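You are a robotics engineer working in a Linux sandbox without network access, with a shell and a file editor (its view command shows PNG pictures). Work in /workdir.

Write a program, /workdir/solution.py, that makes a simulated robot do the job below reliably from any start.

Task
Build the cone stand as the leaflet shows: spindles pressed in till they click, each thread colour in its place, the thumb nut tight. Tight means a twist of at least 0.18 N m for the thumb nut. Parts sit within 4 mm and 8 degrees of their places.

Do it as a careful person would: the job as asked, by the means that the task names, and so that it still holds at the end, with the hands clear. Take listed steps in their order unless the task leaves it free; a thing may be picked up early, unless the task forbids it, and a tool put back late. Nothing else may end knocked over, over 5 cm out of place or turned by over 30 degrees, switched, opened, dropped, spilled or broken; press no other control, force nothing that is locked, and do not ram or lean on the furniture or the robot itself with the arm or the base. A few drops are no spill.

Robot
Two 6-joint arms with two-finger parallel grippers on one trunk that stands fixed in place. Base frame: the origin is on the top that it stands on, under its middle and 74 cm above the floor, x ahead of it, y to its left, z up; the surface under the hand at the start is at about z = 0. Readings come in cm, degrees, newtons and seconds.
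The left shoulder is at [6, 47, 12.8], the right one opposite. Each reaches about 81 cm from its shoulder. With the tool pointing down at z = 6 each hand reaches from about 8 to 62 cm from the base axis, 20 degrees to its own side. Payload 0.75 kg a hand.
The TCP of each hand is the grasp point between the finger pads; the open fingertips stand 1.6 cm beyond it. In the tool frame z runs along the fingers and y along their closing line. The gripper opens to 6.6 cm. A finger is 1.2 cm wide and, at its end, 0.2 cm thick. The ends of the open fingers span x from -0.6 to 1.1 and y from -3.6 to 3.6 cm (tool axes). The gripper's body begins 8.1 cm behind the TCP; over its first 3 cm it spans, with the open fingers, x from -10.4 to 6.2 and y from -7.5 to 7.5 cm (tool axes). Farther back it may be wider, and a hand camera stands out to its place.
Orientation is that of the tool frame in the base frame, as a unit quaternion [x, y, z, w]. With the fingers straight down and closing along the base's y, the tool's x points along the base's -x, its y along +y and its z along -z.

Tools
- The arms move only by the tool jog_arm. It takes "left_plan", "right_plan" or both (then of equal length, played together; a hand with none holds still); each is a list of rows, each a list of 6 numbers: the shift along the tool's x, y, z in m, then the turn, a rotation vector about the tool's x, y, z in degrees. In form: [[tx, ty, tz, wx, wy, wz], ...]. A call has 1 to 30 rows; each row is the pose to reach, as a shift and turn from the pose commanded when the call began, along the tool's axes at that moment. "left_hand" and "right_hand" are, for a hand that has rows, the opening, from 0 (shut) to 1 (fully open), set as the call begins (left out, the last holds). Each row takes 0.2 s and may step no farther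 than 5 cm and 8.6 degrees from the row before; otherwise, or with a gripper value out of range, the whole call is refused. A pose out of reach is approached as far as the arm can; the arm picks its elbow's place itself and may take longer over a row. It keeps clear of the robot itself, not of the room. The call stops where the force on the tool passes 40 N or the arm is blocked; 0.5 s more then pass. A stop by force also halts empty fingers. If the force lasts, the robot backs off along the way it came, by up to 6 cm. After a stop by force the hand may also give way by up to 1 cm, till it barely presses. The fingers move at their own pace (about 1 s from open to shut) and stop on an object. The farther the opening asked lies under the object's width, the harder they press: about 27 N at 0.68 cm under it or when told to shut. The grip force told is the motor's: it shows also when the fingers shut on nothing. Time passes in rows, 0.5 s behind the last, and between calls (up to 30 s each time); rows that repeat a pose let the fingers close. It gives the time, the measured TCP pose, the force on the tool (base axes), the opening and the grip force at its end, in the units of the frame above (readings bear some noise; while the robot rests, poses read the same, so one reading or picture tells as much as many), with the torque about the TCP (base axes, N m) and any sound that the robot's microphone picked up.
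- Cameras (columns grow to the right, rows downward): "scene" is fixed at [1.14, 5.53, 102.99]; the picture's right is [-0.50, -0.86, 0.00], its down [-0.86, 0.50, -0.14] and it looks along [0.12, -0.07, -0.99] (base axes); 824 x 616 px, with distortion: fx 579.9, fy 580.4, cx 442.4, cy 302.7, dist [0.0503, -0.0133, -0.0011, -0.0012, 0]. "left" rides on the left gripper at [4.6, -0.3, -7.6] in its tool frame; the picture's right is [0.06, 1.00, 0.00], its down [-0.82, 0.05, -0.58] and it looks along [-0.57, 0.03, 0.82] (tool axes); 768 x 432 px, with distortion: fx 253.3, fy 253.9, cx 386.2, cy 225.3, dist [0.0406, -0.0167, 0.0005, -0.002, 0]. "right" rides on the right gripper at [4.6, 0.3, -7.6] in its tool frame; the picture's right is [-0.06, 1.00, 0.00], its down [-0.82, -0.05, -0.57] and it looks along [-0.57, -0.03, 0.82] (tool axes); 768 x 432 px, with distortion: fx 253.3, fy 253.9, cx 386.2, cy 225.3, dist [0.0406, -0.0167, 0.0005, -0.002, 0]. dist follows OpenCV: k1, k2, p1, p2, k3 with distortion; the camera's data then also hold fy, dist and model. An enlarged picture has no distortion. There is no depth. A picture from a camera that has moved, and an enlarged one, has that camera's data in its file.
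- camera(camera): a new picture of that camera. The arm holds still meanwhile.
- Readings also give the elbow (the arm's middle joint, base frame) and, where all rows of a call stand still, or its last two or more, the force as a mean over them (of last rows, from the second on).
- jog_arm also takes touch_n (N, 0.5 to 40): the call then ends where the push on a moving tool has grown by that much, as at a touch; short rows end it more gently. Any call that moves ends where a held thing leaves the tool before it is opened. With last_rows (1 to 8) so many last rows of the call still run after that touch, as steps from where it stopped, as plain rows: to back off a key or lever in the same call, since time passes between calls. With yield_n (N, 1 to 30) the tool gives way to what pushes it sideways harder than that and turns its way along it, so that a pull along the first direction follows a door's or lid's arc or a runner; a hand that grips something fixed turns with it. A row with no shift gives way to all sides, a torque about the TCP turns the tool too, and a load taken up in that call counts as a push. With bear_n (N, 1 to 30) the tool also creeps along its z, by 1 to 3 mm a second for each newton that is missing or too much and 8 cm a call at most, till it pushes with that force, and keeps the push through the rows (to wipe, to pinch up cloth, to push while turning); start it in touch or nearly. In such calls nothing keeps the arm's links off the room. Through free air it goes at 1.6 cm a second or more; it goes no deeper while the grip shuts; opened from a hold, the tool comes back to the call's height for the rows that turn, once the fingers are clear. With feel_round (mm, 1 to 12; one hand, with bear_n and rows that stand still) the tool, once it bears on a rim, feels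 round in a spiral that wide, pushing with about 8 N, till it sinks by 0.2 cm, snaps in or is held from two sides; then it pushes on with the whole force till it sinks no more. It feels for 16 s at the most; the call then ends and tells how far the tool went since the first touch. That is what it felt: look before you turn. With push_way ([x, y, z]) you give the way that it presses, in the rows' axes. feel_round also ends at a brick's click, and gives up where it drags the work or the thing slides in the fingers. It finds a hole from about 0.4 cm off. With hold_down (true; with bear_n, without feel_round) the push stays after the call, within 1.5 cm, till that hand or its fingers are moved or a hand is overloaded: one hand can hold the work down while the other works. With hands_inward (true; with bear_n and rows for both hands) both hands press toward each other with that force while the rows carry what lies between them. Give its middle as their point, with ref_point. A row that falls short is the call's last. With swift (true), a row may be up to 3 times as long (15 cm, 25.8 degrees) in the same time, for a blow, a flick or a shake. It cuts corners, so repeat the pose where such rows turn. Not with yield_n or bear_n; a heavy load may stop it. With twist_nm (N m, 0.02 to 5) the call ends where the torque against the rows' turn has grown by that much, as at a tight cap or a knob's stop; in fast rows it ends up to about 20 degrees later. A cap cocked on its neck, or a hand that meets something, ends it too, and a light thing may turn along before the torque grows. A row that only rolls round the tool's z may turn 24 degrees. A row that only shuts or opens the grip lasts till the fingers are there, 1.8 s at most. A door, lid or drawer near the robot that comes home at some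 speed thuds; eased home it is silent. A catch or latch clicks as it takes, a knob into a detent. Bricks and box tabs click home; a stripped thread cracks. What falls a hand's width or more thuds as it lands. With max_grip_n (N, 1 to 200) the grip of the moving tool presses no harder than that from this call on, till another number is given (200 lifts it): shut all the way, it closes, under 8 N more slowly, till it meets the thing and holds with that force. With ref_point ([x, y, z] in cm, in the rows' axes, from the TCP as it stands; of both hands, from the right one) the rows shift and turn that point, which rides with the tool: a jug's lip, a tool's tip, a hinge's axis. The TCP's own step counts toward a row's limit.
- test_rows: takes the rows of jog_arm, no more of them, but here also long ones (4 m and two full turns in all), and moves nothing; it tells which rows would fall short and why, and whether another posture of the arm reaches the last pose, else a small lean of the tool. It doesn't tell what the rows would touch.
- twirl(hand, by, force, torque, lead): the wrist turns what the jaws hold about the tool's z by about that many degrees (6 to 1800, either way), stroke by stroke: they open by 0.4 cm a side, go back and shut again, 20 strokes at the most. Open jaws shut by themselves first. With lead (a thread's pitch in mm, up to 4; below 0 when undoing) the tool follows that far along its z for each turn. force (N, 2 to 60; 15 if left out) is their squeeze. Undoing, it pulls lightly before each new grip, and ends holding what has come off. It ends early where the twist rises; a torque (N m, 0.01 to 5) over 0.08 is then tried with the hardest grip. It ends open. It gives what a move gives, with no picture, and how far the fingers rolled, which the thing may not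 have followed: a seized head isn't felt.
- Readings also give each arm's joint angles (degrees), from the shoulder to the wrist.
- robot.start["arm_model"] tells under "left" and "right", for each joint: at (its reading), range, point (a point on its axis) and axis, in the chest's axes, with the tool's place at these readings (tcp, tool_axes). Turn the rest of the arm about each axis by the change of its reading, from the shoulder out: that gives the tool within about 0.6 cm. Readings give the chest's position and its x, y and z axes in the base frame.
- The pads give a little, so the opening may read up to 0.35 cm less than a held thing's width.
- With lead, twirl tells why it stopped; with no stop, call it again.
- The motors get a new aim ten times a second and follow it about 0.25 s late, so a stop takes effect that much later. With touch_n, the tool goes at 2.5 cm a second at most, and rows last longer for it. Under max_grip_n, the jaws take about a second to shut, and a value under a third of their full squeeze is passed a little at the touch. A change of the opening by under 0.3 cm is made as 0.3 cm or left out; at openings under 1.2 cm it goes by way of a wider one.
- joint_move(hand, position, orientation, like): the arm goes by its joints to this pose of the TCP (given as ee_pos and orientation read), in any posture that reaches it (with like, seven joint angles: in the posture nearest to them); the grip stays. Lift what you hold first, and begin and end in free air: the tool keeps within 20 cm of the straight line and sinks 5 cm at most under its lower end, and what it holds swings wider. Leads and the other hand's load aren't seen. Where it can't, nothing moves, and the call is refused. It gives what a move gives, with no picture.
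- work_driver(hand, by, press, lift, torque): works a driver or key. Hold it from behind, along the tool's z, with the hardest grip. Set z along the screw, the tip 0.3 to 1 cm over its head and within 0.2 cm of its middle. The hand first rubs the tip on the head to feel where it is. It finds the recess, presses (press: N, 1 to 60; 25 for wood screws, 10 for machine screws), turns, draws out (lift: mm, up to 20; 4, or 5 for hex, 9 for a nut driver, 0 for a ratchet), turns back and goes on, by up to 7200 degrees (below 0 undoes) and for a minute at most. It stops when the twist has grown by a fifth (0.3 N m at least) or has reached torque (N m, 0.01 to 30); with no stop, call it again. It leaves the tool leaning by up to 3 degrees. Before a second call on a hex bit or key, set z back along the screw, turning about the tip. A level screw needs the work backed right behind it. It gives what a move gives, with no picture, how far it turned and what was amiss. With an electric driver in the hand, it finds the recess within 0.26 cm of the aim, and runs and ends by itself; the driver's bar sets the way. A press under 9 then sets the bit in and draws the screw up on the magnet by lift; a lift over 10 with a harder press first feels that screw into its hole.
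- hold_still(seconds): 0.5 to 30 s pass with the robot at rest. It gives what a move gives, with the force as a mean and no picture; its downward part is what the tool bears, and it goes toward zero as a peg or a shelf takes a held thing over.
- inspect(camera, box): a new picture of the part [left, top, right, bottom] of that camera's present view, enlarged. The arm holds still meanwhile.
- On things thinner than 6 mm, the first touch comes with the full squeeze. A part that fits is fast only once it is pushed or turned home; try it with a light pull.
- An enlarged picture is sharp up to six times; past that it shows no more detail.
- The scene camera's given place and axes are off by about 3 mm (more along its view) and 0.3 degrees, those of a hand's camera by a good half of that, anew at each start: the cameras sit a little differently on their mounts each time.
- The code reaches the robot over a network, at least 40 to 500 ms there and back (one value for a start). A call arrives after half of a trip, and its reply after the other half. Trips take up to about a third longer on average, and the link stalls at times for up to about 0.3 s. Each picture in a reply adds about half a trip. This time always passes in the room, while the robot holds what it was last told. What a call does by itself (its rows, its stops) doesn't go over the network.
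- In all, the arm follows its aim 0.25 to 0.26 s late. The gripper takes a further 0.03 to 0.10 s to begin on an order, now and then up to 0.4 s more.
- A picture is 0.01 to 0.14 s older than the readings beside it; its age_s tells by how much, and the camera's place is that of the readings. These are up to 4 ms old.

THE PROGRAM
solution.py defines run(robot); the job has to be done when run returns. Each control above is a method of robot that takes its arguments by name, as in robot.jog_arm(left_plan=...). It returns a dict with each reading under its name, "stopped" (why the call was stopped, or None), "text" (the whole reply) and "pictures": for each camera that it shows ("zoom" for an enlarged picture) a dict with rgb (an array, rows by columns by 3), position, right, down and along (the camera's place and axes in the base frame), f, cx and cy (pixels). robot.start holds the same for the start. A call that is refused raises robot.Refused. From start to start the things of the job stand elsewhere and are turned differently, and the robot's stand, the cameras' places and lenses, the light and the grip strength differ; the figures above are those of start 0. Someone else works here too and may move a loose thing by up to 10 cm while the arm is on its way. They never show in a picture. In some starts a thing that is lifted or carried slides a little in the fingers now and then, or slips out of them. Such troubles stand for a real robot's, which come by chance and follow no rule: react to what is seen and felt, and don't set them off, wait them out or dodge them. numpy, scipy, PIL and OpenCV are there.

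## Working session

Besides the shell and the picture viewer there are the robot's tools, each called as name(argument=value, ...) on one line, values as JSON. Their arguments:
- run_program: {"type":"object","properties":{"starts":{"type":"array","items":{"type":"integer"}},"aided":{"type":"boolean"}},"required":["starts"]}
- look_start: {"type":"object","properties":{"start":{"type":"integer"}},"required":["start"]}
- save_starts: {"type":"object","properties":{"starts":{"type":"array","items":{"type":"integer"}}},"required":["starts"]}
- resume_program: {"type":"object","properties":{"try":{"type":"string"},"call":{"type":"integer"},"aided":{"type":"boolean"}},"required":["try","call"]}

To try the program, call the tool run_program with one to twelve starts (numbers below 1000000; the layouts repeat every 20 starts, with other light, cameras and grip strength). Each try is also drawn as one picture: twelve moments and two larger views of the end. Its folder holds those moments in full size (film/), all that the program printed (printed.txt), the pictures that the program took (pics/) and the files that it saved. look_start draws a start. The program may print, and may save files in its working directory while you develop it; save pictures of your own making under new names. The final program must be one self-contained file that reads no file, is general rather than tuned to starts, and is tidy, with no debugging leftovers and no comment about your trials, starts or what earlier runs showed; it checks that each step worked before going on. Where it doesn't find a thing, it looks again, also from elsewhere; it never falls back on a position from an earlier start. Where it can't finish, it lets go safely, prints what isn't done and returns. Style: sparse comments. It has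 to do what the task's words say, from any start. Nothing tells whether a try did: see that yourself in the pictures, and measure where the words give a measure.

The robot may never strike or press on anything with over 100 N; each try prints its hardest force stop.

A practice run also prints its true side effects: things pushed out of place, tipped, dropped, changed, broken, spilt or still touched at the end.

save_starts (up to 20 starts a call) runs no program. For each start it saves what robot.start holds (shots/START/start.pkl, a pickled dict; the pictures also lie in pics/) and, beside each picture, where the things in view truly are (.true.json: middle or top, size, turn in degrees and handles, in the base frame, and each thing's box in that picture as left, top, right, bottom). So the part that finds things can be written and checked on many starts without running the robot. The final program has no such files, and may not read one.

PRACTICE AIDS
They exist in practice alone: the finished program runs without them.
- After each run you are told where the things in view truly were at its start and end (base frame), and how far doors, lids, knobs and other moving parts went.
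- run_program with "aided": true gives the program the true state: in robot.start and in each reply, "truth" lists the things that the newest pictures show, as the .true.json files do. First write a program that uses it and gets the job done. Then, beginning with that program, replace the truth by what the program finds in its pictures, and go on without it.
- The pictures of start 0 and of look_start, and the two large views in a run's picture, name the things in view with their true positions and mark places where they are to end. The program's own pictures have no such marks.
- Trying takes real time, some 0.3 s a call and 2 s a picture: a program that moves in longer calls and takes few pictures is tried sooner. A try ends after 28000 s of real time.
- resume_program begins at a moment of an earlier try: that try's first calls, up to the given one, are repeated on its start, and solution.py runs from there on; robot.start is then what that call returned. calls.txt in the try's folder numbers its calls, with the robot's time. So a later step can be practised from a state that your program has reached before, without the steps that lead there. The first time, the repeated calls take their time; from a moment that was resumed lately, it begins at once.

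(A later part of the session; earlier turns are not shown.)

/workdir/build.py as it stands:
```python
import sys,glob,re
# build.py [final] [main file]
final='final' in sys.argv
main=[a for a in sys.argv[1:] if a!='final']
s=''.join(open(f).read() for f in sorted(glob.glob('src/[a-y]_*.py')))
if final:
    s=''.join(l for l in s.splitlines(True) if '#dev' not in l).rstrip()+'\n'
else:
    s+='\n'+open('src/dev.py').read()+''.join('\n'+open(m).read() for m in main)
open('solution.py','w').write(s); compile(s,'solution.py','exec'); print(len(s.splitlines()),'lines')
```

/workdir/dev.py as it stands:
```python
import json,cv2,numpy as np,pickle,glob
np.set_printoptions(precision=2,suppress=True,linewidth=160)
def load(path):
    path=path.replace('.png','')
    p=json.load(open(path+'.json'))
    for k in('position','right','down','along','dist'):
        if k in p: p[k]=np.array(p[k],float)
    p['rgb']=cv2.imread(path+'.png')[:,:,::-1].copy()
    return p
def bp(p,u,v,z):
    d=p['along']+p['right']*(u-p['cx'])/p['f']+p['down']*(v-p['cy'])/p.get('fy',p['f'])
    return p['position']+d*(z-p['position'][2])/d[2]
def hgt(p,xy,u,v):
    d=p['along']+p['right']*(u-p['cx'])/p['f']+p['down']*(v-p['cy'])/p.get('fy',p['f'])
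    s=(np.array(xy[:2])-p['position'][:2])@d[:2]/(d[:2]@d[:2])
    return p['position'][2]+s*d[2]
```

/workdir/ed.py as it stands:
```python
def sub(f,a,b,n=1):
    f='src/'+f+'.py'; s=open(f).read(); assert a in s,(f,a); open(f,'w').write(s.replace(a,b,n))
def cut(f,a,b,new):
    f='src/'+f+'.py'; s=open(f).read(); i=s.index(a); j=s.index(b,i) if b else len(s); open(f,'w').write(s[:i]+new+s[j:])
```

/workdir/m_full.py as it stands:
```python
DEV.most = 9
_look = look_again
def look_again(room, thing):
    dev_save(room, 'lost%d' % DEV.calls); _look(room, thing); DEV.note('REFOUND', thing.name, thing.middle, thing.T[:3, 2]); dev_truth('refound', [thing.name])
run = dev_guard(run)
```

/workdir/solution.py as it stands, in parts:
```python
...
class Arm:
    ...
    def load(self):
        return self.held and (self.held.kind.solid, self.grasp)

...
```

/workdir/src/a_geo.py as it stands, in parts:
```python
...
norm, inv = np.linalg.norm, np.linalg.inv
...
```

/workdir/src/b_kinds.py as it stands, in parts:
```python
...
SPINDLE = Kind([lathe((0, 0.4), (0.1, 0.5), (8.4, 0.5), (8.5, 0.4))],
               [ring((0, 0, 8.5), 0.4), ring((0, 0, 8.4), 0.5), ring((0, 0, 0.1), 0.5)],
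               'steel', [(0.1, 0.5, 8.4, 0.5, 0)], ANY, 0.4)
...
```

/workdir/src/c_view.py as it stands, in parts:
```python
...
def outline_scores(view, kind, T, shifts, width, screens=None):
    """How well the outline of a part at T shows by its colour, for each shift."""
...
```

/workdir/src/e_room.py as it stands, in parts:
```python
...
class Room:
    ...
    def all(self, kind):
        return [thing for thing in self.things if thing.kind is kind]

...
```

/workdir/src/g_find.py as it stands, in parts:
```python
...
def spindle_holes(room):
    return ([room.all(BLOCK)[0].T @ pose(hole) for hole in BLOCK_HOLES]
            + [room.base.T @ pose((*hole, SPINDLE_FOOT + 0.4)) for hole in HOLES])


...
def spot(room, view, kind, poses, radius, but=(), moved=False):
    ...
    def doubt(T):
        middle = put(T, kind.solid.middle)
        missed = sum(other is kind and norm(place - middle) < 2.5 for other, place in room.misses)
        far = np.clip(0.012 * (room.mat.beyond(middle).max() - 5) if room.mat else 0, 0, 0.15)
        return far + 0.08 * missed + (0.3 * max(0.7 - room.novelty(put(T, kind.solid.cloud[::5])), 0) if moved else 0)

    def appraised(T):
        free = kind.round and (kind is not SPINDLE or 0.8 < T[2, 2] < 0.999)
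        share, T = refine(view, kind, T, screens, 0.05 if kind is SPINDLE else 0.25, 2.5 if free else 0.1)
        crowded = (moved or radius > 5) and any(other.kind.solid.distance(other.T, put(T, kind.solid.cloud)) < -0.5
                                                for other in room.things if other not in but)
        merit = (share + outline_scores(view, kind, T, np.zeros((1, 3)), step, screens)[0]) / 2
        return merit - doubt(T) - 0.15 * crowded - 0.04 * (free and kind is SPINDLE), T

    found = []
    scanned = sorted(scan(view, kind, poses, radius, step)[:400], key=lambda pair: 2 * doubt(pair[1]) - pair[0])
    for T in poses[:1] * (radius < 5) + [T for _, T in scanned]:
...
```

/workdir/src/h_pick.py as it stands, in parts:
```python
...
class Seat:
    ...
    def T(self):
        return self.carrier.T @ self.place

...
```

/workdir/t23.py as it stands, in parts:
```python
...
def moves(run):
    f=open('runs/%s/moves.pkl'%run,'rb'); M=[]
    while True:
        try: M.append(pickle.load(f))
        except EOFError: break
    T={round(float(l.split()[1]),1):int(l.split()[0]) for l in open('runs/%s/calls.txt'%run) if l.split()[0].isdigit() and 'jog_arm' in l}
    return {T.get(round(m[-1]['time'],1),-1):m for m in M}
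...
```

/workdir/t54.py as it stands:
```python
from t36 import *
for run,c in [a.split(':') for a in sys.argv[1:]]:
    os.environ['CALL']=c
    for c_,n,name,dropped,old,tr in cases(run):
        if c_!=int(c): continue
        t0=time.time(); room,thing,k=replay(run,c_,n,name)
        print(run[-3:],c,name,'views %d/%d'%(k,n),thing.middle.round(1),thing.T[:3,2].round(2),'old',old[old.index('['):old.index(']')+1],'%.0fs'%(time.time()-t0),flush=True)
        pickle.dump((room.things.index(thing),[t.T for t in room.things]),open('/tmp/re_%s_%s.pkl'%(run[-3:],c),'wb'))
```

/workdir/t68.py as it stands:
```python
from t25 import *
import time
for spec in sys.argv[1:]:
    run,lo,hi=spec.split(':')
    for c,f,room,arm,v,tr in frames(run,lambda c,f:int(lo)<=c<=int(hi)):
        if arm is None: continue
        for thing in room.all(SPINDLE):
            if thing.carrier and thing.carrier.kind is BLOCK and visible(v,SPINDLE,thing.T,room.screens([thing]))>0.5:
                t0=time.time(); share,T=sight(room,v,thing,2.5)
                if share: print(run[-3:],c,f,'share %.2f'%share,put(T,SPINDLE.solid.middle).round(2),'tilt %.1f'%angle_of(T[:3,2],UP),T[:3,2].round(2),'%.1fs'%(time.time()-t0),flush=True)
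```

```bash
cd /workdir; cat > /tmp/e.py <<'E'
from ed import *
sub('g_find','''        merit = (share + outline_scores(view, kind, T, np.zeros((1, 3)), step, screens)[0]) / 2
        return merit - doubt(T) - 0.15 * crowded - 0.04 * (free and kind is SPINDLE), T
''','''        merit = (share + outline_scores(view, kind, T, np.zeros((1, 3)), step, screens)[0]) / 2
        if kind is SPINDLE and T[2, 2] > 0.8:  # it seldom leans, and hardly ever stands outside a hole
            merit -= 0.04 * free + 0.12 * all(norm((T - hole)[:3, 3]) > 1.2 for hole in spindle_holes(room))
        return merit - doubt(T) - 0.15 * crowded, T
''')
E
python3 /tmp/e.py && python3 build.py m_full.py && (BLK=1 timeout 250 python3 t54.py 030_start262:142 & timeout 200 python3 t68.py 030_start262:138:142 030_start263:30:80; wait); tail -16 /tmp/w/notes.txt | cut -c1-150
```

```text
2290 lines
262 141 169_zoom.png share 0.93 [12.83 15.78  5.46] tilt 5.8 [-0.04  0.09  0.99] 1.7s
262 142 170_left.png share 0.81 [12.82 15.79  5.5 ] tilt 5.8 [-0.04  0.09  0.99] 1.5s
263 42 057_zoom.png share 0.90 [25.46 25.35  5.69] tilt 0.0 [0. 0. 1.] 2.3s
263 75 095_zoom.png share 0.96 [25.67 20.47  5.69] tilt 0.0 [0. 0. 1.] 1.6s
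262 142 spindle views 2/2 [12.9 16.1  5.5] [-0.01  0.08  1.  ] old [22.17 -0.44  6.85] 24s
again spindle 1.5 1 [0.76 0.76 0.76] 0.76 [12.87 16.06  5.51] [-0.01  0.08  1.  ] 0.68
again spindle 1.5 1 [0.76 0.76 0.76] 0.76 [12.87 16.06  5.51] [-0.01  0.08  1.  ] 0.68
again spindle 1.5 1 [0.46 0.46 0.46] 0.48 [13.44 20.62  5.52] [0.13 0.04 0.99] 0.73
again spindle 1.5 1 [0.36 0.36] 0.36 [12.38 25.71  5.47] [-0.19  0.03  0.98] 0.87
again spindle 1.5 1 [0.43 0.43] 0.43 [22.9   5.62  6.85] [0. 0. 1.] 0.07
again spindle 14 16 [0.65 0.55 0.51 0.4  0.27 0.24] 0.65 [16.94 23.01  1.1 ] [-0.01 -1.    0.  ] 0.74
again spindle 46 1 [0.6  0.41 0.3  0.27 0.25 0.23] 0.6 [12.87 16.06  5.51] [-0.01  0.08  1.  ] 0.68
again spindle 11 16 [0.67 0.65 0.61 0.55 0.47 0.42] 0.72 [21.63 -0.78  6.84] [0. 0. 1.] 0.88
again spindle 11 16 [0.74 0.63 0.6  0.47 0.35 0.29] 0.74 [15.31 19.32  3.5 ] [-0.01 -1.   -0.  ] 0.68
again spindle 44 16 [0.6  0.56 0.51 0.45 0.35 0.23] 0.6 [ 21.68 -42.54   0.49] [0.65 0.76 0.  ] 0.2
rating 0.64 [12.87 16.06  5.51]
refresh blue cone 1.5 0.59 0.45 [-1.04  1.9   0.63  5.26  0.75  0.1 ]
again spindle 1.5 1 [0.8 0.8] 0.8 [13.3  16.25  5.47] [-0.    0.19  0.98] 0.48
again spindle 1.5 1 [0.8 0.8] 0.8 [13.3  16.25  5.47] [-0.    0.19  0.98] 0.48
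again spindle 1.5 1 [0.88 0.88] 0.88 [13.29 20.76  5.51] [0.06 0.09 0.99] 0.77
rating 0.69 [12.87 16.06  5.51]
```

```bash
cd /workdir; python3 - <<'E'
import pickle,glob,collections,re
C=collections.Counter()
for f in sorted(glob.glob('runs/0[23]*_start*/moves.pkl')):
    try:
        fh=open(f,'rb'); items=[]
        while True:
            try: items.append(pickle.load(fh))
            except EOFError: break
    except Exception as e: print(f,e); continue
    def walk(x):
        if isinstance(x,dict):
            if 'stopped' in x:
                s=x['stopped']
                C[re.sub(r'[\d.]+','#',str(s))[:110]]+=1
            else:
                for v in x.values(): walk(v)
        elif isinstance(x,(list,tuple)):
            for v in x: walk(v)
    walk(items)
for k,v in C.most_common(): print(v,k)
E
python3 build.py final; python3 -m pyflakes solution.py 2>&1 | head; grep -n "DEV\|dev" solution.py | head; diff old/final_026.py solution.py
```

```text
27830 None
235 stopped in row # (right hand): the torque grew by the amount asked; the commanded pose is now the measured one
42 stopped in row # (left hand): the torque grew by the amount asked; the commanded pose is now the measured one
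36 stopped in row # (right hand): the held thing left the tool; the commanded pose is now the measured one
21 stopped in row # (left hand): the force on the tool passed its limit at # N (the readings are from after the s
4 stopped in row # (right hand): the arm was blocked (upper arm on something outside); the commanded pose is now
3 stopped in row # (left hand): the held thing left the tool; the commanded pose is now the measured one
3 stopped in row # (right hand): the arm was blocked; the commanded pose is now the measured one
2150 lines
python3.13: No module named pyflakes
674c674,675
<             self.play([self.steered(raised(T, -miss[2] * (abs(miss[2]) < 0.2)), point)] * 2)
---
>             if self.play([self.steered(raised(T, -miss[2] * (abs(miss[2]) < 0.2)), point)] * 2):
>                 break
927c928
<     """The camera's true pose from a picture of the base, when it may be turned by up to slack degrees."""
---
>     """The camera's true pose from a picture of the base, when it may be shifted, and turned by up to slack degrees."""
930d930
<     inner, outer = (put(inv(view.T) @ base.T, rim[:, :3] + side * 0.4 * rim[:, 6:9]) for side in (-1, 1))
937,944c937,951
<     inner, outer = (view.pixels(np.einsum('kij,nj->kni', turns, points)) for points in (inner, outer))
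<     clear = view.shows(outer) & (view.sample(inner, fingers) + view.sample(outer, fingers) == 0)
<     scores = np.where(clear, np.tanh(view.sample(inner, tone) - view.sample(outer, tone)), 0.4).mean(1)
<     start, best = view.T, (view.T, np.zeros(1, bool))
<     for _ in range(4):
<         R = turns[scores.argmax()]
<         scores[norm(turns - R, axis=(1, 2)) < 0.08] = -1
<         view.T = start @ pose(R=R.T)
---
> 
>     def guesses(start):
>         sides = (put(inv(start) @ base.T, rim[:, :3] + side * 0.4 * rim[:, 6:9]) for side in (-1, 1))
>         inner, outer = (view.pixels(np.einsum('kij,nj->kni', turns, points)) for points in sides)
>         clear = view.shows(outer) & (view.sample(inner, fingers) + view.sample(outer, fingers) == 0)
>         scores = np.where(clear, np.tanh(view.sample(inner, tone) - view.sample(outer, tone)), 0.4).mean(1)
>         for _ in range(4):
>             R = turns[scores.argmax()]
>             scores[norm(turns - R, axis=(1, 2)) < 0.08] = -1
>             yield start @ pose(R=R.T)
> 
>     starts = [view.T] + [pose(shift) @ view.T for shift in lathe((0, 2.8), sides=6)]
>     best = view.T, np.zeros(1, bool)
>     for guess in (guess for start in starts for guess in guesses(start)):
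>         view.T = guess
952c959
<         if share_of([best[1]]) > 0.7:
---
>         if share_of([best[1]]) > 0.78:
962a970,972
>     ray = room.changes[0].T[:3, 3] - target
>     doubt = max(0.9, 0.006 * ray @ ray / ray[2])  # of the base's place as the scene camera gives it
>     arm.offsets, arm.shift = np.zeros(6), room.other(arm).shift
966c976
<         errors = [x[:6] / 2.5, x[6:] / (0.9, 0.9, 0.3)]
---
>         errors = [x[:6] / 2.5, x[6:] / (doubt, doubt, 0.3)]
972,973c982,985
<     for swing, tilt, distance, off_axis in ((0, 15, 30, 22), (55, 10, 25, 18), (0, 42, 27, 16), (-50, 25, 27, 18),
<                                             (15, 8, 38, 40), (25, 25, 30, 18), (-25, 15, 32, 25)):
---
>     sights = [(0, 15, 30, 22), (55, 10, 25, 18), (0, 42, 27, 16), (-50, 25, 27, 18), (15, 8, 38, 40), (25, 25, 30, 18),
>               (-25, 15, 32, 25)]
>     spares = list(product((40, -20, 15), (35, 22), (29,), (18,)))
>     for index, (swing, tilt, distance, off_axis) in enumerate(sights + spares):
976c988,989
<         if len(seen) == 5 or not arm.reaches(u) or room.clearance(arm, u, WIDEST, room.cloud(arm)) < 2.5:
---
>         enough = len(seen) >= (5 if index < len(sights) else 3)
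>         if enough or not arm.reaches(u) or room.clearance(arm, u, WIDEST, room.cloud(arm)) < 2.5:
984c997
<         if matched.sum() > 45 and matched.mean() > 0.6:
---
>         if matched.sum() > 45 and matched.mean() > 0.7:
1031,1032c1044,1048
<         rests = [hole[:3, 3] for hole in spindle_holes(room)] + [np.r_[foot[:2], height] for height in room.floors(foot)]
<         return [lowered(T, rest[2]) for rest in rests if norm((foot - rest) * (1, 1, 3)) < 2.5]
---
>         holes = [hole for hole in spindle_holes(room) if norm((foot - hole[:3, 3]) * (1, 1, 3)) < 2.5]
>         heights = [hole[2, 3] for hole in holes] + [height for height in room.floors(foot) if abs(foot[2] - height) < 0.83]
>         leaning = [hole @ about(0.4 * UP, pose(R=turn(tilt))) for hole in holes
>                    for tilt in lathe((0, 5), (0, 10), sides=10)]  # one that has not clicked stands loose
>         return [lowered(T, height) for height in heights] + leaning
1071c1087,1088
<         share, T = refine(view, kind, T, screens, *((0.05, 0.1) if kind is SPINDLE else (0.25, 2.5 if kind.round else 0.1)))
---
>         free = kind.round and (kind is not SPINDLE or 0.8 < T[2, 2] < 0.999)
>         share, T = refine(view, kind, T, screens, 0.05 if kind is SPINDLE else 0.25, 2.5 if free else 0.1)
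1074c1091,1094
<         return (share + outline_scores(view, kind, T, np.zeros((1, 3)), step, screens)[0]) / 2 - doubt(T) - 0.15 * crowded, T
---
>         merit = (share + outline_scores(view, kind, T, np.zeros((1, 3)), step, screens)[0]) / 2
>         if kind is SPINDLE and T[2, 2] > 0.8:  # it seldom leans, and hardly ever stands outside a hole
>             merit -= 0.04 * free + 0.12 * all(norm((T - hole)[:3, 3]) > 1.2 for hole in spindle_holes(room))
>         return merit - doubt(T) - 0.15 * crowded, T
1198c1218
<         for poses, radius, moved in searches + [(stances(kind, room.mat.middle, True), 44, True)] * (not views):
---
>         for poses, radius, moved in searches + [(stances(kind, room.mat.middle, True), 44, True)] * (len(views) != 1):
1425a1446
>         share -= 0.1 * (kind is SPINDLE and 0.8 < T[2, 2] < 0.99995)
1453c1474,1475
<     arm.slide(T @ pose((0, 0, -2.2)))
---
>     if arm.slide(T @ pose((0, 0, -2.2))):
>         return False
1455,1457c1477,1481
<     arm.slide(T, 0.7)
<     if arm.force[2] > 9:  # the fingertips stand on something
<         T = raised(T, np.clip(put(arm.tool, PINCH)[2] - put(T, PINCH)[2] + 0.15, 0.1, 1.2))
---
>     if arm.slide(T, 0.7) or arm.force[2] > 9:  # the fingertips stand on something
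>         short = put(arm.tool, PINCH)[2] - put(T, PINCH)[2]
>         if short > 1.6:
>             return False
>         T = raised(T, np.clip(short + 0.15, 0.1, 1.2))
```

```bash
cd /workdir; cp solution.py old/final_031.py; cp -r src old/src_031
```

```text
(no output)
```

run_program(starts=[280,281,282,283,284,285,286,287,288,289,290,291])

```text
start 280: the program ran to its end; ended at 1494 s after 731 calls; force stops 0; side effects: none; picture: runs/031_start280/film.png
truly, at the start (base frame, cm): cone stand base middle [25.7, -1.6, 3.3], turned -91.0 degrees; foam pad middle [23.4, 30.6, 1.1], turned -54.0 degrees; cone holder middle [9.1, -15.5, 2.9], turned 113.0 degrees; thread cone middle [23.2, -20.0, 5.4], turned -91.0 degrees; foam pad middle [24.1, 17.0, 1.1], turned -91.0 degrees; cone holder middle [11.7, -23.9, 2.9], turned -71.0 degrees; thread cone middle [31.4, -19.6, 5.4], turned -63.0 degrees; foam pad middle [32.9, 29.2, 1.1], turned -104.0 degrees; cone holder middle [18.4, -35.9, 2.3], turned 7.0 degrees; thread cone middle [27.8, -28.1, 5.4], turned 156.0 degrees; square mast middle [37.2, -1.4, 2.0], turned 42.0 degrees; thread guide bar middle [11.7, -1.3, 1.2], turned 89.0 degrees; steel spindle middle [14.8, 26.2, 5.4], turned 89.0 degrees; steel spindle middle [14.7, 21.4, 5.4], turned 89.0 degrees; steel spindle middle [14.6, 16.6, 5.4], turned 89.0 degrees; thumb nut middle [36.9, 18.7, 1.4], turned 127.0 degrees
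truly, at the end (base frame, cm): cone stand base middle [25.6, -1.6, 3.3], turned -91.0 degrees; foam pad middle [23.6, -9.4, 3.1], turned -177.0 degrees; thread cone middle [24.0, 6.4, 8.4], turned -109.0 degrees; foam pad middle [23.8, -1.6, 3.1], turned -127.0 degrees; thread cone middle [23.9, -1.6, 8.4], turned -36.0 degrees; foam pad middle [24.0, 6.3, 3.1], turned -106.0 degrees; thread cone middle [23.5, -9.6, 8.4], turned 170.0 degrees; square mast middle [30.0, -1.8, 14.2], turned -91.0 degrees; thread guide bar middle [26.8, -2.0, 23.7], turned -89.0 degrees; steel spindle middle [23.8, -1.6, 5.7], turned 107.0 degrees; thumb nut middle [29.8, -2.0, 25.1], turned 106.0 degrees; blue toddler t-shirt middle [28.9, -50.6, 3.2], its own corners (two of the hem, then the upper outer ends) [[36.8, -50.2, 0.1], [29.6, -51.0, 0.1], [24.0, -40.8, 0.1], [34.4, -58.3, 0.1]], the middle of its top edge [20.5, -48.3, 0.5], 20% lying open; spindle block middle [14.5, 21.4, 1.9], turned -91.0 degrees
The cone stand is built.

start 281: the program ran to its end; ended at 1475 s after 694 calls; force stops 0; side effects: none; picture: runs/031_start281/film.png
truly, at the start (base frame, cm): cone stand base middle [31.2, -7.2, 3.3], turned -90.0 degrees; foam pad middle [29.7, 18.5, 1.1], turned 81.0 degrees; cone holder middle [20.8, -33.1, 2.9], turned 18.0 degrees; thread cone middle [29.2, -25.7, 5.4], turned -90.0 degrees; foam pad middle [29.2, 11.3, 1.1], turned -90.0 degrees; cone holder middle [11.6, -23.2, 2.7], turned -89.0 degrees; thread cone middle [37.1, -24.2, 5.4], turned 110.0 degrees; foam pad middle [40.8, 16.1, 1.1], turned -9.0 degrees; cone holder middle [13.4, -29.4, 2.9], turned -24.0 degrees; thread cone middle [32.6, -37.3, 5.4], turned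 -8.0 degrees; square mast middle [42.7, -6.8, 2.0], turned 45.0 degrees; thread guide bar middle [17.2, -7.2, 1.2], turned 90.0 degrees; steel spindle middle [19.7, 20.3, 5.4], turned 90.0 degrees; steel spindle middle [19.7, 15.5, 5.4], turned 90.0 degrees; steel spindle middle [19.7, 10.7, 5.4], turned 90.0 degrees; thumb nut middle [38.6, 8.4, 1.4], turned 39.0 degrees
truly, at the end (base frame, cm): cone stand base middle [31.2, -7.2, 3.3], turned -90.0 degrees; foam pad middle [29.3, -15.0, 3.1], turned 20.0 degrees; thread cone middle [29.4, 0.8, 8.4], turned -74.0 degrees; foam pad middle [29.4, 0.7, 3.1], turned -77.0 degrees; thread cone middle [29.4, -7.0, 8.4], turned 126.0 degrees; foam pad middle [29.4, -7.2, 3.1], turned -24.0 degrees; cone holder middle [29.3, -15.0, 5.8], turned -40.0 degrees; thread cone middle [29.2, -15.2, 8.4], turned 23.0 degrees; square mast middle [35.6, -7.3, 14.2], turned -90.0 degrees; thread guide bar middle [32.4, -7.3, 23.7], turned -92.0 degrees; thumb nut middle [35.3, -7.3, 25.1], turned 35.0 degrees; blue toddler t-shirt middle [33.9, -55.6, 3.2], its own corners (two of the hem, then the upper outer ends) [[41.8, -55.2, 0.1], [34.6, -56.0, 0.1], [29.0, -45.8, 0.1], [39.4, -63.3, 0.1]], the middle of its top edge [25.5, -53.3, 0.5], 20% lying open; spindle block middle [19.7, 15.4, 1.9], turned -91.0 degrees; binding roll middle [21.2, 72.5, 1.9], turned -90.0 degrees; cone stand board middle [29.2, -7.2, 0.7], turned -90.0 degrees
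The cone stand is built.

start 282: the program ran to its end; ended at 1482 s after 714 calls; force stops 0; side effects: none; picture: runs/031_start282/film.png
truly, at the start (base frame, cm): cone stand base middle [24.8, -2.3, 3.3], turned -89.0 degrees; foam pad middle [40.1, 26.4, 0.9], turned 56.0 degrees; cone holder middle [10.5, -32.3, 2.9], turned 33.0 degrees; thread cone middle [23.1, -20.8, 5.4], turned -89.0 degrees; foam pad middle [22.6, 16.2, 1.1], turned -89.0 degrees; cone holder middle [5.2, -24.6, 2.6], turned -87.0 degrees; thread cone middle [33.1, -23.6, 5.4], turned -89.0 degrees; foam pad middle [30.2, 28.5, 1.1], turned 83.0 degrees; cone holder middle [10.5, -16.2, 2.9], turned -50.0 degrees; thread cone middle [27.8, -33.7, 5.4], turned -79.0 degrees; square mast middle [36.3, -1.7, 2.0], turned 38.0 degrees; thread guide bar middle [10.8, -2.4, 1.2], turned 91.0 degrees; steel spindle middle [13.0, 25.1, 5.4], turned 91.0 degrees; steel spindle middle [13.0, 20.3, 5.4], turned 91.0 degrees; steel spindle middle [13.1, 15.5, 5.4], turned 91.0 degrees; thumb nut middle [36.3, 14.2, 1.4], turned 86.0 degrees
truly, at the end (base frame, cm): cone stand base middle [24.8, -2.2, 3.3], turned -89.0 degrees; foam pad middle [23.0, -10.0, 3.1], turned -3.0 degrees; thread cone middle [22.9, 5.5, 8.4], turned -103.0 degrees; foam pad middle [22.9, -2.2, 3.1], turned -90.0 degrees; thread cone middle [23.1, -2.3, 8.4], turned -58.0 degrees; foam pad middle [22.9, 5.5, 3.1], turned 38.0 degrees; thread cone middle [23.0, -9.9, 8.4], turned -48.0 degrees; square mast middle [29.2, -2.2, 14.2], turned -89.0 degrees; thread guide bar middle [26.0, -2.2, 23.6], turned -90.0 degrees; thumb nut middle [29.0, -2.2, 25.1], turned 15.0 degrees; blue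 toddler t-shirt middle [28.9, -50.6, 3.2], its own corners (two of the hem, then the upper outer ends) [[36.8, -50.2, 0.1], [29.6, -51.0, 0.1], [24.0, -40.8, 0.1], [34.4, -58.3, 0.1]], the middle of its top edge [20.5, -48.3, 0.5], 20% lying open; spindle block middle [13.0, 20.2, 1.9], turned -89.0 degrees; cone stand leaflet middle [52.3, -10.6, 13.3], turned -88.0 degrees
The cone stand is built.

start 283: the program ran to its end; ended at 1331 s after 884 calls; force stops 0; side effects: none; picture: runs/031_start283/film.png
truly, at the start (base frame, cm): cone stand base middle [36.2, -2.2, 3.3], turned -90.0 degrees; foam pad middle [35.9, 26.8, 1.1], turned 155.0 degrees; cone holder middle [28.5, -27.3, 2.9], turned 114.0 degrees; thread cone middle [32.0, -19.3, 5.4], turned -90.0 degrees; foam pad middle [34.9, 17.4, 1.1], turned -77.0 degrees; cone holder middle [11.8, -33.6, 2.3], turned 32.0 degrees; thread cone middle [38.9, -20.8, 5.4], turned 179.0 degrees; foam pad middle [44.5, 31.9, 0.8], turned 93.0 degrees; cone holder middle [31.7, -33.8, 2.9], turned -136.0 degrees; thread cone middle [41.2, -31.6, 5.4], turned 17.0 degrees; square mast middle [47.7, -1.7, 2.0], turned 39.0 degrees; thread guide bar middle [22.2, -2.2, 1.2], turned 90.0 degrees; steel spindle middle [24.7, 25.3, 5.4], turned 90.0 degrees; steel spindle middle [24.7, 20.5, 5.4], turned 90.0 degrees; steel spindle middle [24.7, 15.7, 5.4], turned 90.0 degrees; thumb nut middle [43.2, 16.3, 1.4], turned 90.0 degrees
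truly, at the end (base frame, cm): cone stand base middle [36.1, -2.2, 3.3], turned -90.0 degrees; foam pad middle [34.3, -2.1, 3.1], turned 94.0 degrees; thread cone middle [34.4, 5.7, 8.4], turned -76.0 degrees; foam pad middle [34.3, 5.6, 3.1], turned -79.0 degrees; thread cone middle [34.5, -2.1, 8.4], turned -136.0 degrees; foam pad middle [34.4, -10.1, 3.1], turned 4.0 degrees; thread cone middle [34.4, -10.0, 8.4], turned 25.0 degrees; square mast middle [40.6, -2.3, 14.2], turned 180.0 degrees; thread guide bar middle [37.4, -2.4, 23.7], turned -91.0 degrees; thumb nut middle [40.4, -2.4, 25.1], turned 92.0 degrees; blue toddler t-shirt middle [38.9, -50.6, 3.2], its own corners (two of the hem, then the upper outer ends) [[46.8, -50.1, 0.1], [39.6, -51.0, 0.1], [34.0, -40.8, 0.1], [44.4, -58.3, 0.1]], the middle of its top edge [30.5, -48.3, 0.5], 20% lying open; spindle block middle [24.7, 20.6, 1.9], turned -90.0 degrees
The cone stand is built.

start 284: the program ran to its end; ended at 1273 s after 696 calls; force stops 0; side effects: none; picture: runs/031_start284/film.png
truly, at the start (base frame, cm): cone stand base middle [35.2, 2.1, 3.3], turned -91.0 degrees; foam pad middle [32.3, 30.7, 1.1], turned 76.0 degrees; cone holder middle [15.1, -16.9, 2.6], turned 128.0 degrees; thread cone middle [32.6, -15.4, 5.4], turned -101.0 degrees; foam pad middle [34.9, 20.0, 1.1], turned -70.0 degrees; cone holder middle [23.4, -10.8, 2.9], turned -103.0 degrees; thread cone middle [42.9, -19.5, 5.4], turned -91.0 degrees; foam pad middle [45.5, 29.3, 1.1], turned 145.0 degrees; cone holder middle [24.3, -27.2, 2.9], turned 57.0 degrees; thread cone middle [45.5, -26.8, 5.4], turned 98.0 degrees; square mast middle [46.7, 2.4, 2.0], turned 31.0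 degrees; thread guide bar middle [21.2, 2.3, 1.2], turned 89.0 degrees; steel spindle middle [24.0, 29.8, 5.4], turned 89.0 degrees; steel spindle middle [23.9, 25.0, 5.4], turned 89.0 degrees; steel spindle middle [23.9, 20.2, 5.4], turned 89.0 degrees; thumb nut middle [45.2, 21.4, 1.4], turned -26.0 degrees
truly, at the end (base frame, cm): cone stand base middle [35.1, 2.2, 3.3], turned -91.0 degrees; foam pad middle [33.2, -5.6, 3.1], turned 14.0 degrees; thread cone middle [33.5, 10.1, 8.4], turned -135.0 degrees; foam pad middle [33.3, 2.2, 3.1], turned -71.0 degrees; thread cone middle [33.4, 2.4, 8.4], turned -60.0 degrees; foam pad middle [33.4, 10.0, 3.1], turned 130.0 degrees; thread cone middle [33.3, -5.5, 8.4], turned 128.0 degrees; square mast middle [39.5, 2.1, 14.2], turned -91.0 degrees; thread guide bar middle [36.4, 2.1, 23.6], turned -91.0 degrees; thumb nut middle [39.3, 2.1, 25.1], turned -117.0 degrees; blue toddler t-shirt middle [38.9, -45.6, 3.2], its own corners (two of the hem, then the upper outer ends) [[46.8, -45.2, 0.1], [39.6, -46.0, 0.1], [34.0, -35.8, 0.1], [44.4, -53.3, 0.1]], the middle of its top edge [30.5, -43.3, 0.5], 20% lying open; spindle block middle [23.9, 25.1, 1.9], turned -91.0 degrees
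The cone stand is built.

start 285: the program ran to its end; ended at 1368 s after 730 calls; force stops 0; side effects: none; picture: runs/031_start285/film.png
truly, at the start (base frame, cm): cone stand base middle [25.6, 0.3, 3.3], turned -90.0 degrees; foam pad middle [23.5, 27.8, 1.1], turned -90.0 degrees; cone holder middle [9.5, -19.3, 2.9], turned -122.0 degrees; thread cone middle [23.7, -18.2, 5.4], turned -90.0 degrees; foam pad middle [22.2, 18.8, 1.1], turned 18.0 degrees; cone holder middle [11.9, -26.8, 2.9], turned 8.0 degrees; thread cone middle [34.6, -18.6, 5.4], turned -117.0 degrees; foam pad middle [32.4, 23.9, 1.1], turned -139.0 degrees; cone holder middle [14.7, -33.7, 2.5], turned 41.0 degrees; thread cone middle [38.4, -30.2, 5.4], turned 51.0 degrees; square mast middle [37.1, 0.8, 2.0], turned 30.0 degrees; thread guide bar middle [11.6, 0.3, 1.2], turned 90.0 degrees; steel spindle middle [14.0, 27.8, 5.4], turned 90.0 degrees; steel spindle middle [14.0, 23.0, 5.4], turned 90.0 degrees; steel spindle middle [14.1, 18.2, 5.4], turned 90.0 degrees; thumb nut middle [35.8, 15.6, 1.4], turned 150.0 degrees
truly, at the end (base frame, cm): cone stand base middle [25.6, 0.5, 3.3], turned -90.0 degrees; foam pad middle [23.7, 8.3, 3.1], turned -89.0 degrees; thread cone middle [23.6, 8.4, 8.4], turned -105.0 degrees; foam pad middle [23.8, -7.3, 3.1], turned -26.0 degrees; thread cone middle [23.7, 0.4, 8.4], turned -87.0 degrees; foam pad middle [23.7, 0.4, 3.1], turned 176.0 degrees; thread cone middle [23.9, -7.2, 8.4], turned 97.0 degrees; square mast middle [30.0, 0.5, 14.2], turned -90.0 degrees; thread guide bar middle [26.8, 0.6, 23.6], turned -91.0 degrees; thumb nut middle [29.8, 0.6, 25.1], turned 148.0 degrees; blue toddler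 t-shirt middle [28.9, -50.6, 3.2], its own corners (two of the hem, then the upper outer ends) [[36.8, -50.2, 0.1], [29.6, -51.0, 0.1], [24.0, -40.8, 0.1], [34.4, -58.3, 0.1]], the middle of its top edge [20.5, -48.3, 0.5], 20% lying open; spindle block middle [13.7, 23.2, 1.9], turned -88.0 degrees
The cone stand is built.

start 286: the program ran to its end; ended at 1489 s after 720 calls; force stops 0; side effects: none; picture: runs/031_start286/film.png
truly, at the start (base frame, cm): cone stand base middle [26.2, -2.2, 3.3], turned -90.0 degrees; foam pad middle [28.6, 30.8, 1.0], turned 89.0 degrees; cone holder middle [13.8, -14.6, 2.9], turned 170.0 degrees; thread cone middle [25.2, -22.0, 5.4], turned 88.0 degrees; foam pad middle [31.8, 18.2, 1.1], turned 163.0 degrees; cone holder middle [3.6, -14.0, 2.3], turned -137.0 degrees; thread cone middle [37.4, -19.4, 5.4], turned -112.0 degrees; foam pad middle [40.8, 23.8, 1.1], turned -54.0 degrees; cone holder middle [8.2, -28.1, 2.9], turned -164.0 degrees; thread cone middle [24.4, -31.9, 5.4], turned -123.0 degrees; square mast middle [37.7, -1.8, 2.0], turned 38.0 degrees; thread guide bar middle [12.2, -2.2, 1.2], turned 90.0 degrees; steel spindle middle [14.7, 25.3, 5.4], turned 90.0 degrees; steel spindle middle [14.7, 20.5, 5.4], turned 90.0 degrees; steel spindle middle [14.7, 15.7, 5.4], turned 90.0 degrees; thumb nut middle [38.8, 14.5, 1.4], turned -64.0 degrees
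truly, at the end (base frame, cm): cone stand base middle [26.1, -2.2, 3.3], turned -90.0 degrees; foam pad middle [24.3, -9.9, 3.1], turned -15.0 degrees; thread cone middle [24.4, 5.8, 8.4], turned 89.0 degrees; foam pad middle [24.3, -2.2, 3.1], turned 180.0 degrees; thread cone middle [24.5, -2.2, 8.4], turned -82.0 degrees; foam pad middle [24.3, 5.7, 3.1], turned -98.0 degrees; thread cone middle [24.4, -9.8, 8.4], turned -105.0 degrees; square mast middle [30.6, -2.2, 14.2], turned -91.0 degrees; thread guide bar middle [27.5, -2.0, 23.7], turned -93.0 degrees; thumb nut middle [30.5, -2.2, 25.0], turned -137.0 degrees; blue toddler t-shirt middle [28.9, -50.6, 3.2], its own corners (two of the hem, then the upper outer ends) [[36.8, -50.2, 0.1], [29.6, -51.0, 0.1], [24.0, -40.8, 0.1], [34.4, -58.3, 0.1]], the middle of its top edge [20.5, -48.3, 0.5], 20% lying open; spindle block middle [14.5, 20.6, 1.9], turned -90.0 degrees
The cone stand is built.

start 287: the program ran to its end; ended at 1327 s after 721 calls; force stops 0; side effects: none; picture: runs/031_start287/film.png
truly, at the start (base frame, cm): cone stand base middle [25.7, -2.5, 3.3], turned -89.0 degrees; foam pad middle [24.4, 26.1, 1.1], turned -72.0 degrees; cone holder middle [6.1, -22.2, 2.6], turned -13.0 degrees; thread cone middle [27.2, -19.6, 5.4], turned 4.0 degrees; foam pad middle [23.4, 16.0, 1.1], turned -89.0 degrees; cone holder middle [13.4, -21.3, 2.9], turned 55.0 degrees; thread cone middle [34.0, -23.8, 5.4], turned -89.0 degrees; foam pad middle [37.8, 24.9, 1.1], turned -93.0 degrees; cone holder middle [11.0, -32.1, 2.9], turned 89.0 degrees; thread cone middle [25.5, -35.8, 5.2], turned -22.0 degrees; square mast middle [37.2, -1.8, 2.0], turned 45.0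 degrees; thread guide bar middle [11.7, -2.7, 1.2], turned 91.0 degrees; steel spindle middle [13.7, 24.9, 5.4], turned 91.0 degrees; steel spindle middle [13.8, 20.1, 5.4], turned 91.0 degrees; steel spindle middle [13.9, 15.3, 5.4], turned 91.0 degrees; thumb nut middle [35.5, 13.4, 1.4], turned 170.0 degrees
truly, at the end (base frame, cm): cone stand base middle [25.6, -2.4, 3.3], turned -89.0 degrees; foam pad middle [23.7, 5.4, 3.1], turned -76.0 degrees; thread cone middle [23.6, 5.3, 8.4], turned 19.0 degrees; foam pad middle [23.8, -2.4, 3.1], turned -118.0 degrees; thread cone middle [23.8, -2.4, 8.4], turned -59.0 degrees; foam pad middle [23.9, -10.2, 3.1], turned -138.0 degrees; thread cone middle [23.8, -10.3, 8.4], turned 24.0 degrees; square mast middle [30.0, -2.4, 14.2], turned -89.0 degrees; thread guide bar middle [26.8, -2.3, 23.6], turned -91.0 degrees; thumb nut middle [29.8, -2.3, 25.1], turned 83.0 degrees; blue toddler t-shirt middle [28.9, -50.6, 3.2], its own corners (two of the hem, then the upper outer ends) [[36.8, -50.2, 0.1], [29.6, -51.0, 0.1], [24.0, -40.8, 0.1], [34.4, -58.3, 0.1]], the middle of its top edge [20.5, -48.3, 0.5], 20% lying open; spindle block middle [13.8, 20.1, 1.9], turned -89.0 degrees
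The cone stand is built.

start 288: the program ran to its end; ended at 1534 s after 734 calls; force stops 0; side effects: none; picture: runs/031_start288/film.png
truly, at the start (base frame, cm): cone stand base middle [26.4, -2.3, 3.3], turned -90.0 degrees; foam pad middle [22.9, 31.3, 0.9], turned 24.0 degrees; cone holder middle [15.4, -15.6, 2.9], turned 23.0 degrees; thread cone middle [24.4, -20.9, 5.4], turned -90.0 degrees; foam pad middle [25.9, 15.4, 1.1], turned -49.0 degrees; cone holder middle [9.4, -30.2, 2.9], turned -137.0 degrees; thread cone middle [32.7, -20.1, 5.4], turned 12.0 degrees; foam pad middle [34.1, 31.3, 0.9], turned 91.0 degrees; cone holder middle [19.9, -28.2, 2.9], turned 83.0 degrees; thread cone middle [36.1, -31.6, 5.4], turned -45.0 degrees; square mast middle [37.9, -1.9, 2.0], turned 34.0 degrees; thread guide bar middle [12.4, -2.4, 1.2], turned 90.0 degrees; steel spindle middle [14.8, 25.1, 5.4], turned 90.0 degrees; steel spindle middle [14.8, 20.3, 5.4], turned 90.0 degrees; steel spindle middle [14.8, 15.5, 5.4], turned 90.0 degrees; thumb nut middle [34.5, 20.1, 1.4], turned 47.0 degrees
truly, at the end (base frame, cm): cone stand base middle [26.3, -2.3, 3.3], turned -90.0 degrees; foam pad middle [24.5, -10.1, 3.1], turned 38.0 degrees; thread cone middle [24.4, 5.6, 8.4], turned -73.0 degrees; foam pad middle [24.5, -2.2, 3.1], turned -35.0 degrees; thread cone middle [24.5, -2.1, 8.4], turned 44.0 degrees; foam pad middle [24.4, 5.6, 3.1], turned 77.0 degrees; thread cone middle [24.5, -10.0, 8.4], turned -14.0 degrees; square mast middle [30.7, -2.3, 14.2], turned -90.0 degrees; thread guide bar middle [27.5, -2.3, 23.6], turned -91.0 degrees; thumb nut middle [30.5, -2.3, 25.1], turned -63.0 degrees; blue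 toddler t-shirt middle [28.9, -50.6, 3.2], its own corners (two of the hem, then the upper outer ends) [[36.8, -50.2, 0.1], [29.6, -51.0, 0.1], [24.0, -40.8, 0.1], [34.4, -58.3, 0.1]], the middle of its top edge [20.5, -48.3, 0.5], 20% lying open; spindle block middle [14.7, 20.4, 1.9], turned -90.0 degrees
The cone stand is built.

start 289: the program ran to its end; ended at 1375 s after 711 calls; force stops 0; side effects: none; picture: runs/031_start289/film.png
truly, at the start (base frame, cm): cone stand base middle [26.2, -2.2, 3.3], turned -90.0 degrees; foam pad middle [23.3, 30.5, 1.0], turned -75.0 degrees; cone holder middle [13.7, -35.2, 2.7], turned 38.0 degrees; thread cone middle [24.9, -21.9, 5.4], turned -76.0 degrees; foam pad middle [26.7, 20.3, 1.1], turned -59.0 degrees; cone holder middle [8.5, -16.4, 2.9], turned 78.0 degrees; thread cone middle [36.1, -24.5, 5.4], turned -177.0 degrees; foam pad middle [41.4, 25.4, 1.0], turned -103.0 degrees; cone holder middle [10.9, -26.5, 2.9], turned 177.0 degrees; thread cone middle [38.0, -32.2, 5.4], turned 158.0 degrees; square mast middle [37.7, -1.7, 2.0], turned 28.0 degrees; thread guide bar middle [12.2, -2.2, 1.2], turned 90.0 degrees; steel spindle middle [14.7, 25.3, 5.4], turned 90.0 degrees; steel spindle middle [14.7, 20.5, 5.4], turned 90.0 degrees; steel spindle middle [14.7, 15.7, 5.4], turned 90.0 degrees; thumb nut middle [38.6, 17.3, 1.4], turned 5.0 degrees
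truly, at the end (base frame, cm): cone stand base middle [26.1, -2.2, 3.3], turned -90.0 degrees; foam pad middle [24.3, -10.1, 3.1], turned 175.0 degrees; thread cone middle [24.3, 5.7, 8.4], turned -70.0 degrees; foam pad middle [24.3, -2.3, 3.1], turned -89.0 degrees; thread cone middle [24.3, -2.2, 8.4], turned -146.0 degrees; foam pad middle [24.3, 5.6, 3.1], turned 179.0 degrees; thread cone middle [24.5, -9.9, 8.4], turned -171.0 degrees; square mast middle [30.5, -2.2, 14.2], turned -90.0 degrees; thread guide bar middle [27.4, -2.2, 23.6], turned -91.0 degrees; thumb nut middle [30.3, -2.2, 25.1], turned -9.0 degrees; blue toddler t-shirt middle [28.9, -50.6, 3.2], its own corners (two of the hem, then the upper outer ends) [[36.8, -50.2, 0.1], [29.6, -51.0, 0.1], [24.0, -40.8, 0.1], [34.4, -58.3, 0.1]], the middle of its top edge [20.5, -48.3, 0.5], 20% lying open; spindle block middle [14.5, 20.5, 1.9], turned -91.0 degrees
The cone stand is built.

start 290: the program ran to its end; ended at 1446 s after 887 calls; force stops 0; side effects: none; picture: runs/031_start290/film.png
truly, at the start (base frame, cm): cone stand base middle [36.4, -0.2, 3.3], turned -93.0 degrees; foam pad middle [50.5, 26.5, 1.1], turned -163.0 degrees; cone holder middle [26.7, -23.4, 2.9], turned -25.0 degrees; thread cone middle [34.2, -20.7, 5.4], turned -90.0 degrees; foam pad middle [34.2, 16.3, 1.1], turned -90.0 degrees; cone holder middle [16.1, -19.3, 2.6], turned 92.0 degrees; thread cone middle [44.1, -20.1, 5.4], turned 105.0 degrees; foam pad middle [36.3, 28.1, 1.1], turned 121.0 degrees; cone holder middle [26.0, -31.6, 2.9], turned 72.0 degrees; thread cone middle [37.2, -29.7, 5.4], turned -90.0 degrees; square mast middle [47.7, -1.7, 2.0], turned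 45.0 degrees; thread guide bar middle [22.2, -2.2, 1.2], turned 90.0 degrees; steel spindle middle [24.7, 25.3, 5.4], turned 90.0 degrees; steel spindle middle [24.7, 20.5, 5.4], turned 90.0 degrees; steel spindle middle [24.7, 15.7, 5.4], turned 90.0 degrees; thumb nut middle [49.7, 14.4, 1.4], turned 169.0 degrees
truly, at the end (base frame, cm): cone stand base middle [36.4, -0.2, 3.3], turned -93.0 degrees; foam pad middle [34.1, -7.8, 3.1], turned 166.0 degrees; thread cone middle [35.1, 7.6, 8.4], turned -50.0 degrees; foam pad middle [35.0, 7.7, 3.1], turned -93.0 degrees; thread cone middle [34.7, -0.2, 8.4], turned 131.0 degrees; foam pad middle [34.6, 0.0, 3.1], turned 56.0 degrees; thread cone middle [34.1, -7.7, 8.4], turned -59.0 degrees; square mast middle [40.8, -0.3, 14.2], turned -93.0 degrees; thread guide bar middle [37.6, 0.0, 23.7], turned -95.0 degrees; thumb nut middle [40.6, -0.2, 25.1], turned 159.0 degrees; blue toddler t-shirt middle [38.9, -50.6, 3.2], its own corners (two of the hem, then the upper outer ends) [[46.8, -50.1, 0.1], [39.6, -51.0, 0.1], [34.0, -40.8, 0.1], [44.4, -58.3, 0.1]], the middle of its top edge [30.5, -48.3, 0.5], 20% lying open; spindle block middle [24.6, 20.6, 1.9], turned -90.0 degrees
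The cone stand is built.

start 291: the program ran to its end; ended at 1373 s after 695 calls; force stops 0; side effects: none; picture: runs/031_start291/film.png
truly, at the start (base frame, cm): cone stand base middle [25.9, -0.7, 3.3], turned -89.0 degrees; foam pad middle [21.8, 26.9, 1.1], turned -167.0 degrees; cone holder middle [11.7, -29.0, 2.9], turned -171.0 degrees; thread cone middle [29.7, -19.2, 5.4], turned 81.0 degrees; foam pad middle [22.8, 16.3, 1.1], turned 164.0 degrees; cone holder middle [5.7, -19.6, 2.5], turned -55.0 degrees; thread cone middle [38.4, -16.3, 5.4], turned 3.0 degrees; foam pad middle [36.9, 30.2, 1.1], turned -119.0 degrees; cone holder middle [18.8, -33.9, 2.6], turned -54.0 degrees; thread cone middle [27.9, -29.8, 5.4], turned -143.0 degrees; square mast middle [37.4, 0.0, 2.0], turned 32.0 degrees; thread guide bar middle [11.9, -0.9, 1.2], turned 91.0 degrees; steel spindle middle [14.0, 26.7, 5.4], turned 91.0 degrees; steel spindle middle [14.1, 21.9, 5.4], turned 91.0 degrees; steel spindle middle [14.1, 17.1, 5.4], turned 91.0 degrees; thumb nut middle [35.3, 14.9, 1.4], turned -14.0 degrees
truly, at the end (base frame, cm): cone stand base middle [25.8, -0.6, 3.3], turned -89.0 degrees; foam pad middle [24.1, -8.4, 3.1], turned -179.0 degrees; thread cone middle [23.8, 7.2, 8.4], turned 97.0 degrees; foam pad middle [23.9, 7.2, 3.1], turned 179.0 degrees; thread cone middle [24.0, -0.6, 8.4], turned 39.0 degrees; foam pad middle [24.0, -0.6, 3.1], turned -177.0 degrees; thread cone middle [24.1, -8.4, 8.4], turned -127.0 degrees; square mast middle [30.2, -0.6, 14.2], turned -89.0 degrees; thread guide bar middle [27.1, -0.6, 23.6], turned -90.0 degrees; thumb nut middle [30.0, -0.6, 25.1], turned -56.0 degrees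; blue toddler t-shirt middle [28.9, -50.6, 3.2], its own corners (two of the hem, then the upper outer ends) [[36.8, -50.2, 0.1], [29.6, -51.0, 0.1], [24.0, -40.8, 0.1], [34.4, -58.3, 0.1]], the middle of its top edge [20.5, -48.3, 0.5], 20% lying open; spindle block middle [13.7, 22.0, 1.9], turned -89.0 degrees
The cone stand is built.
```

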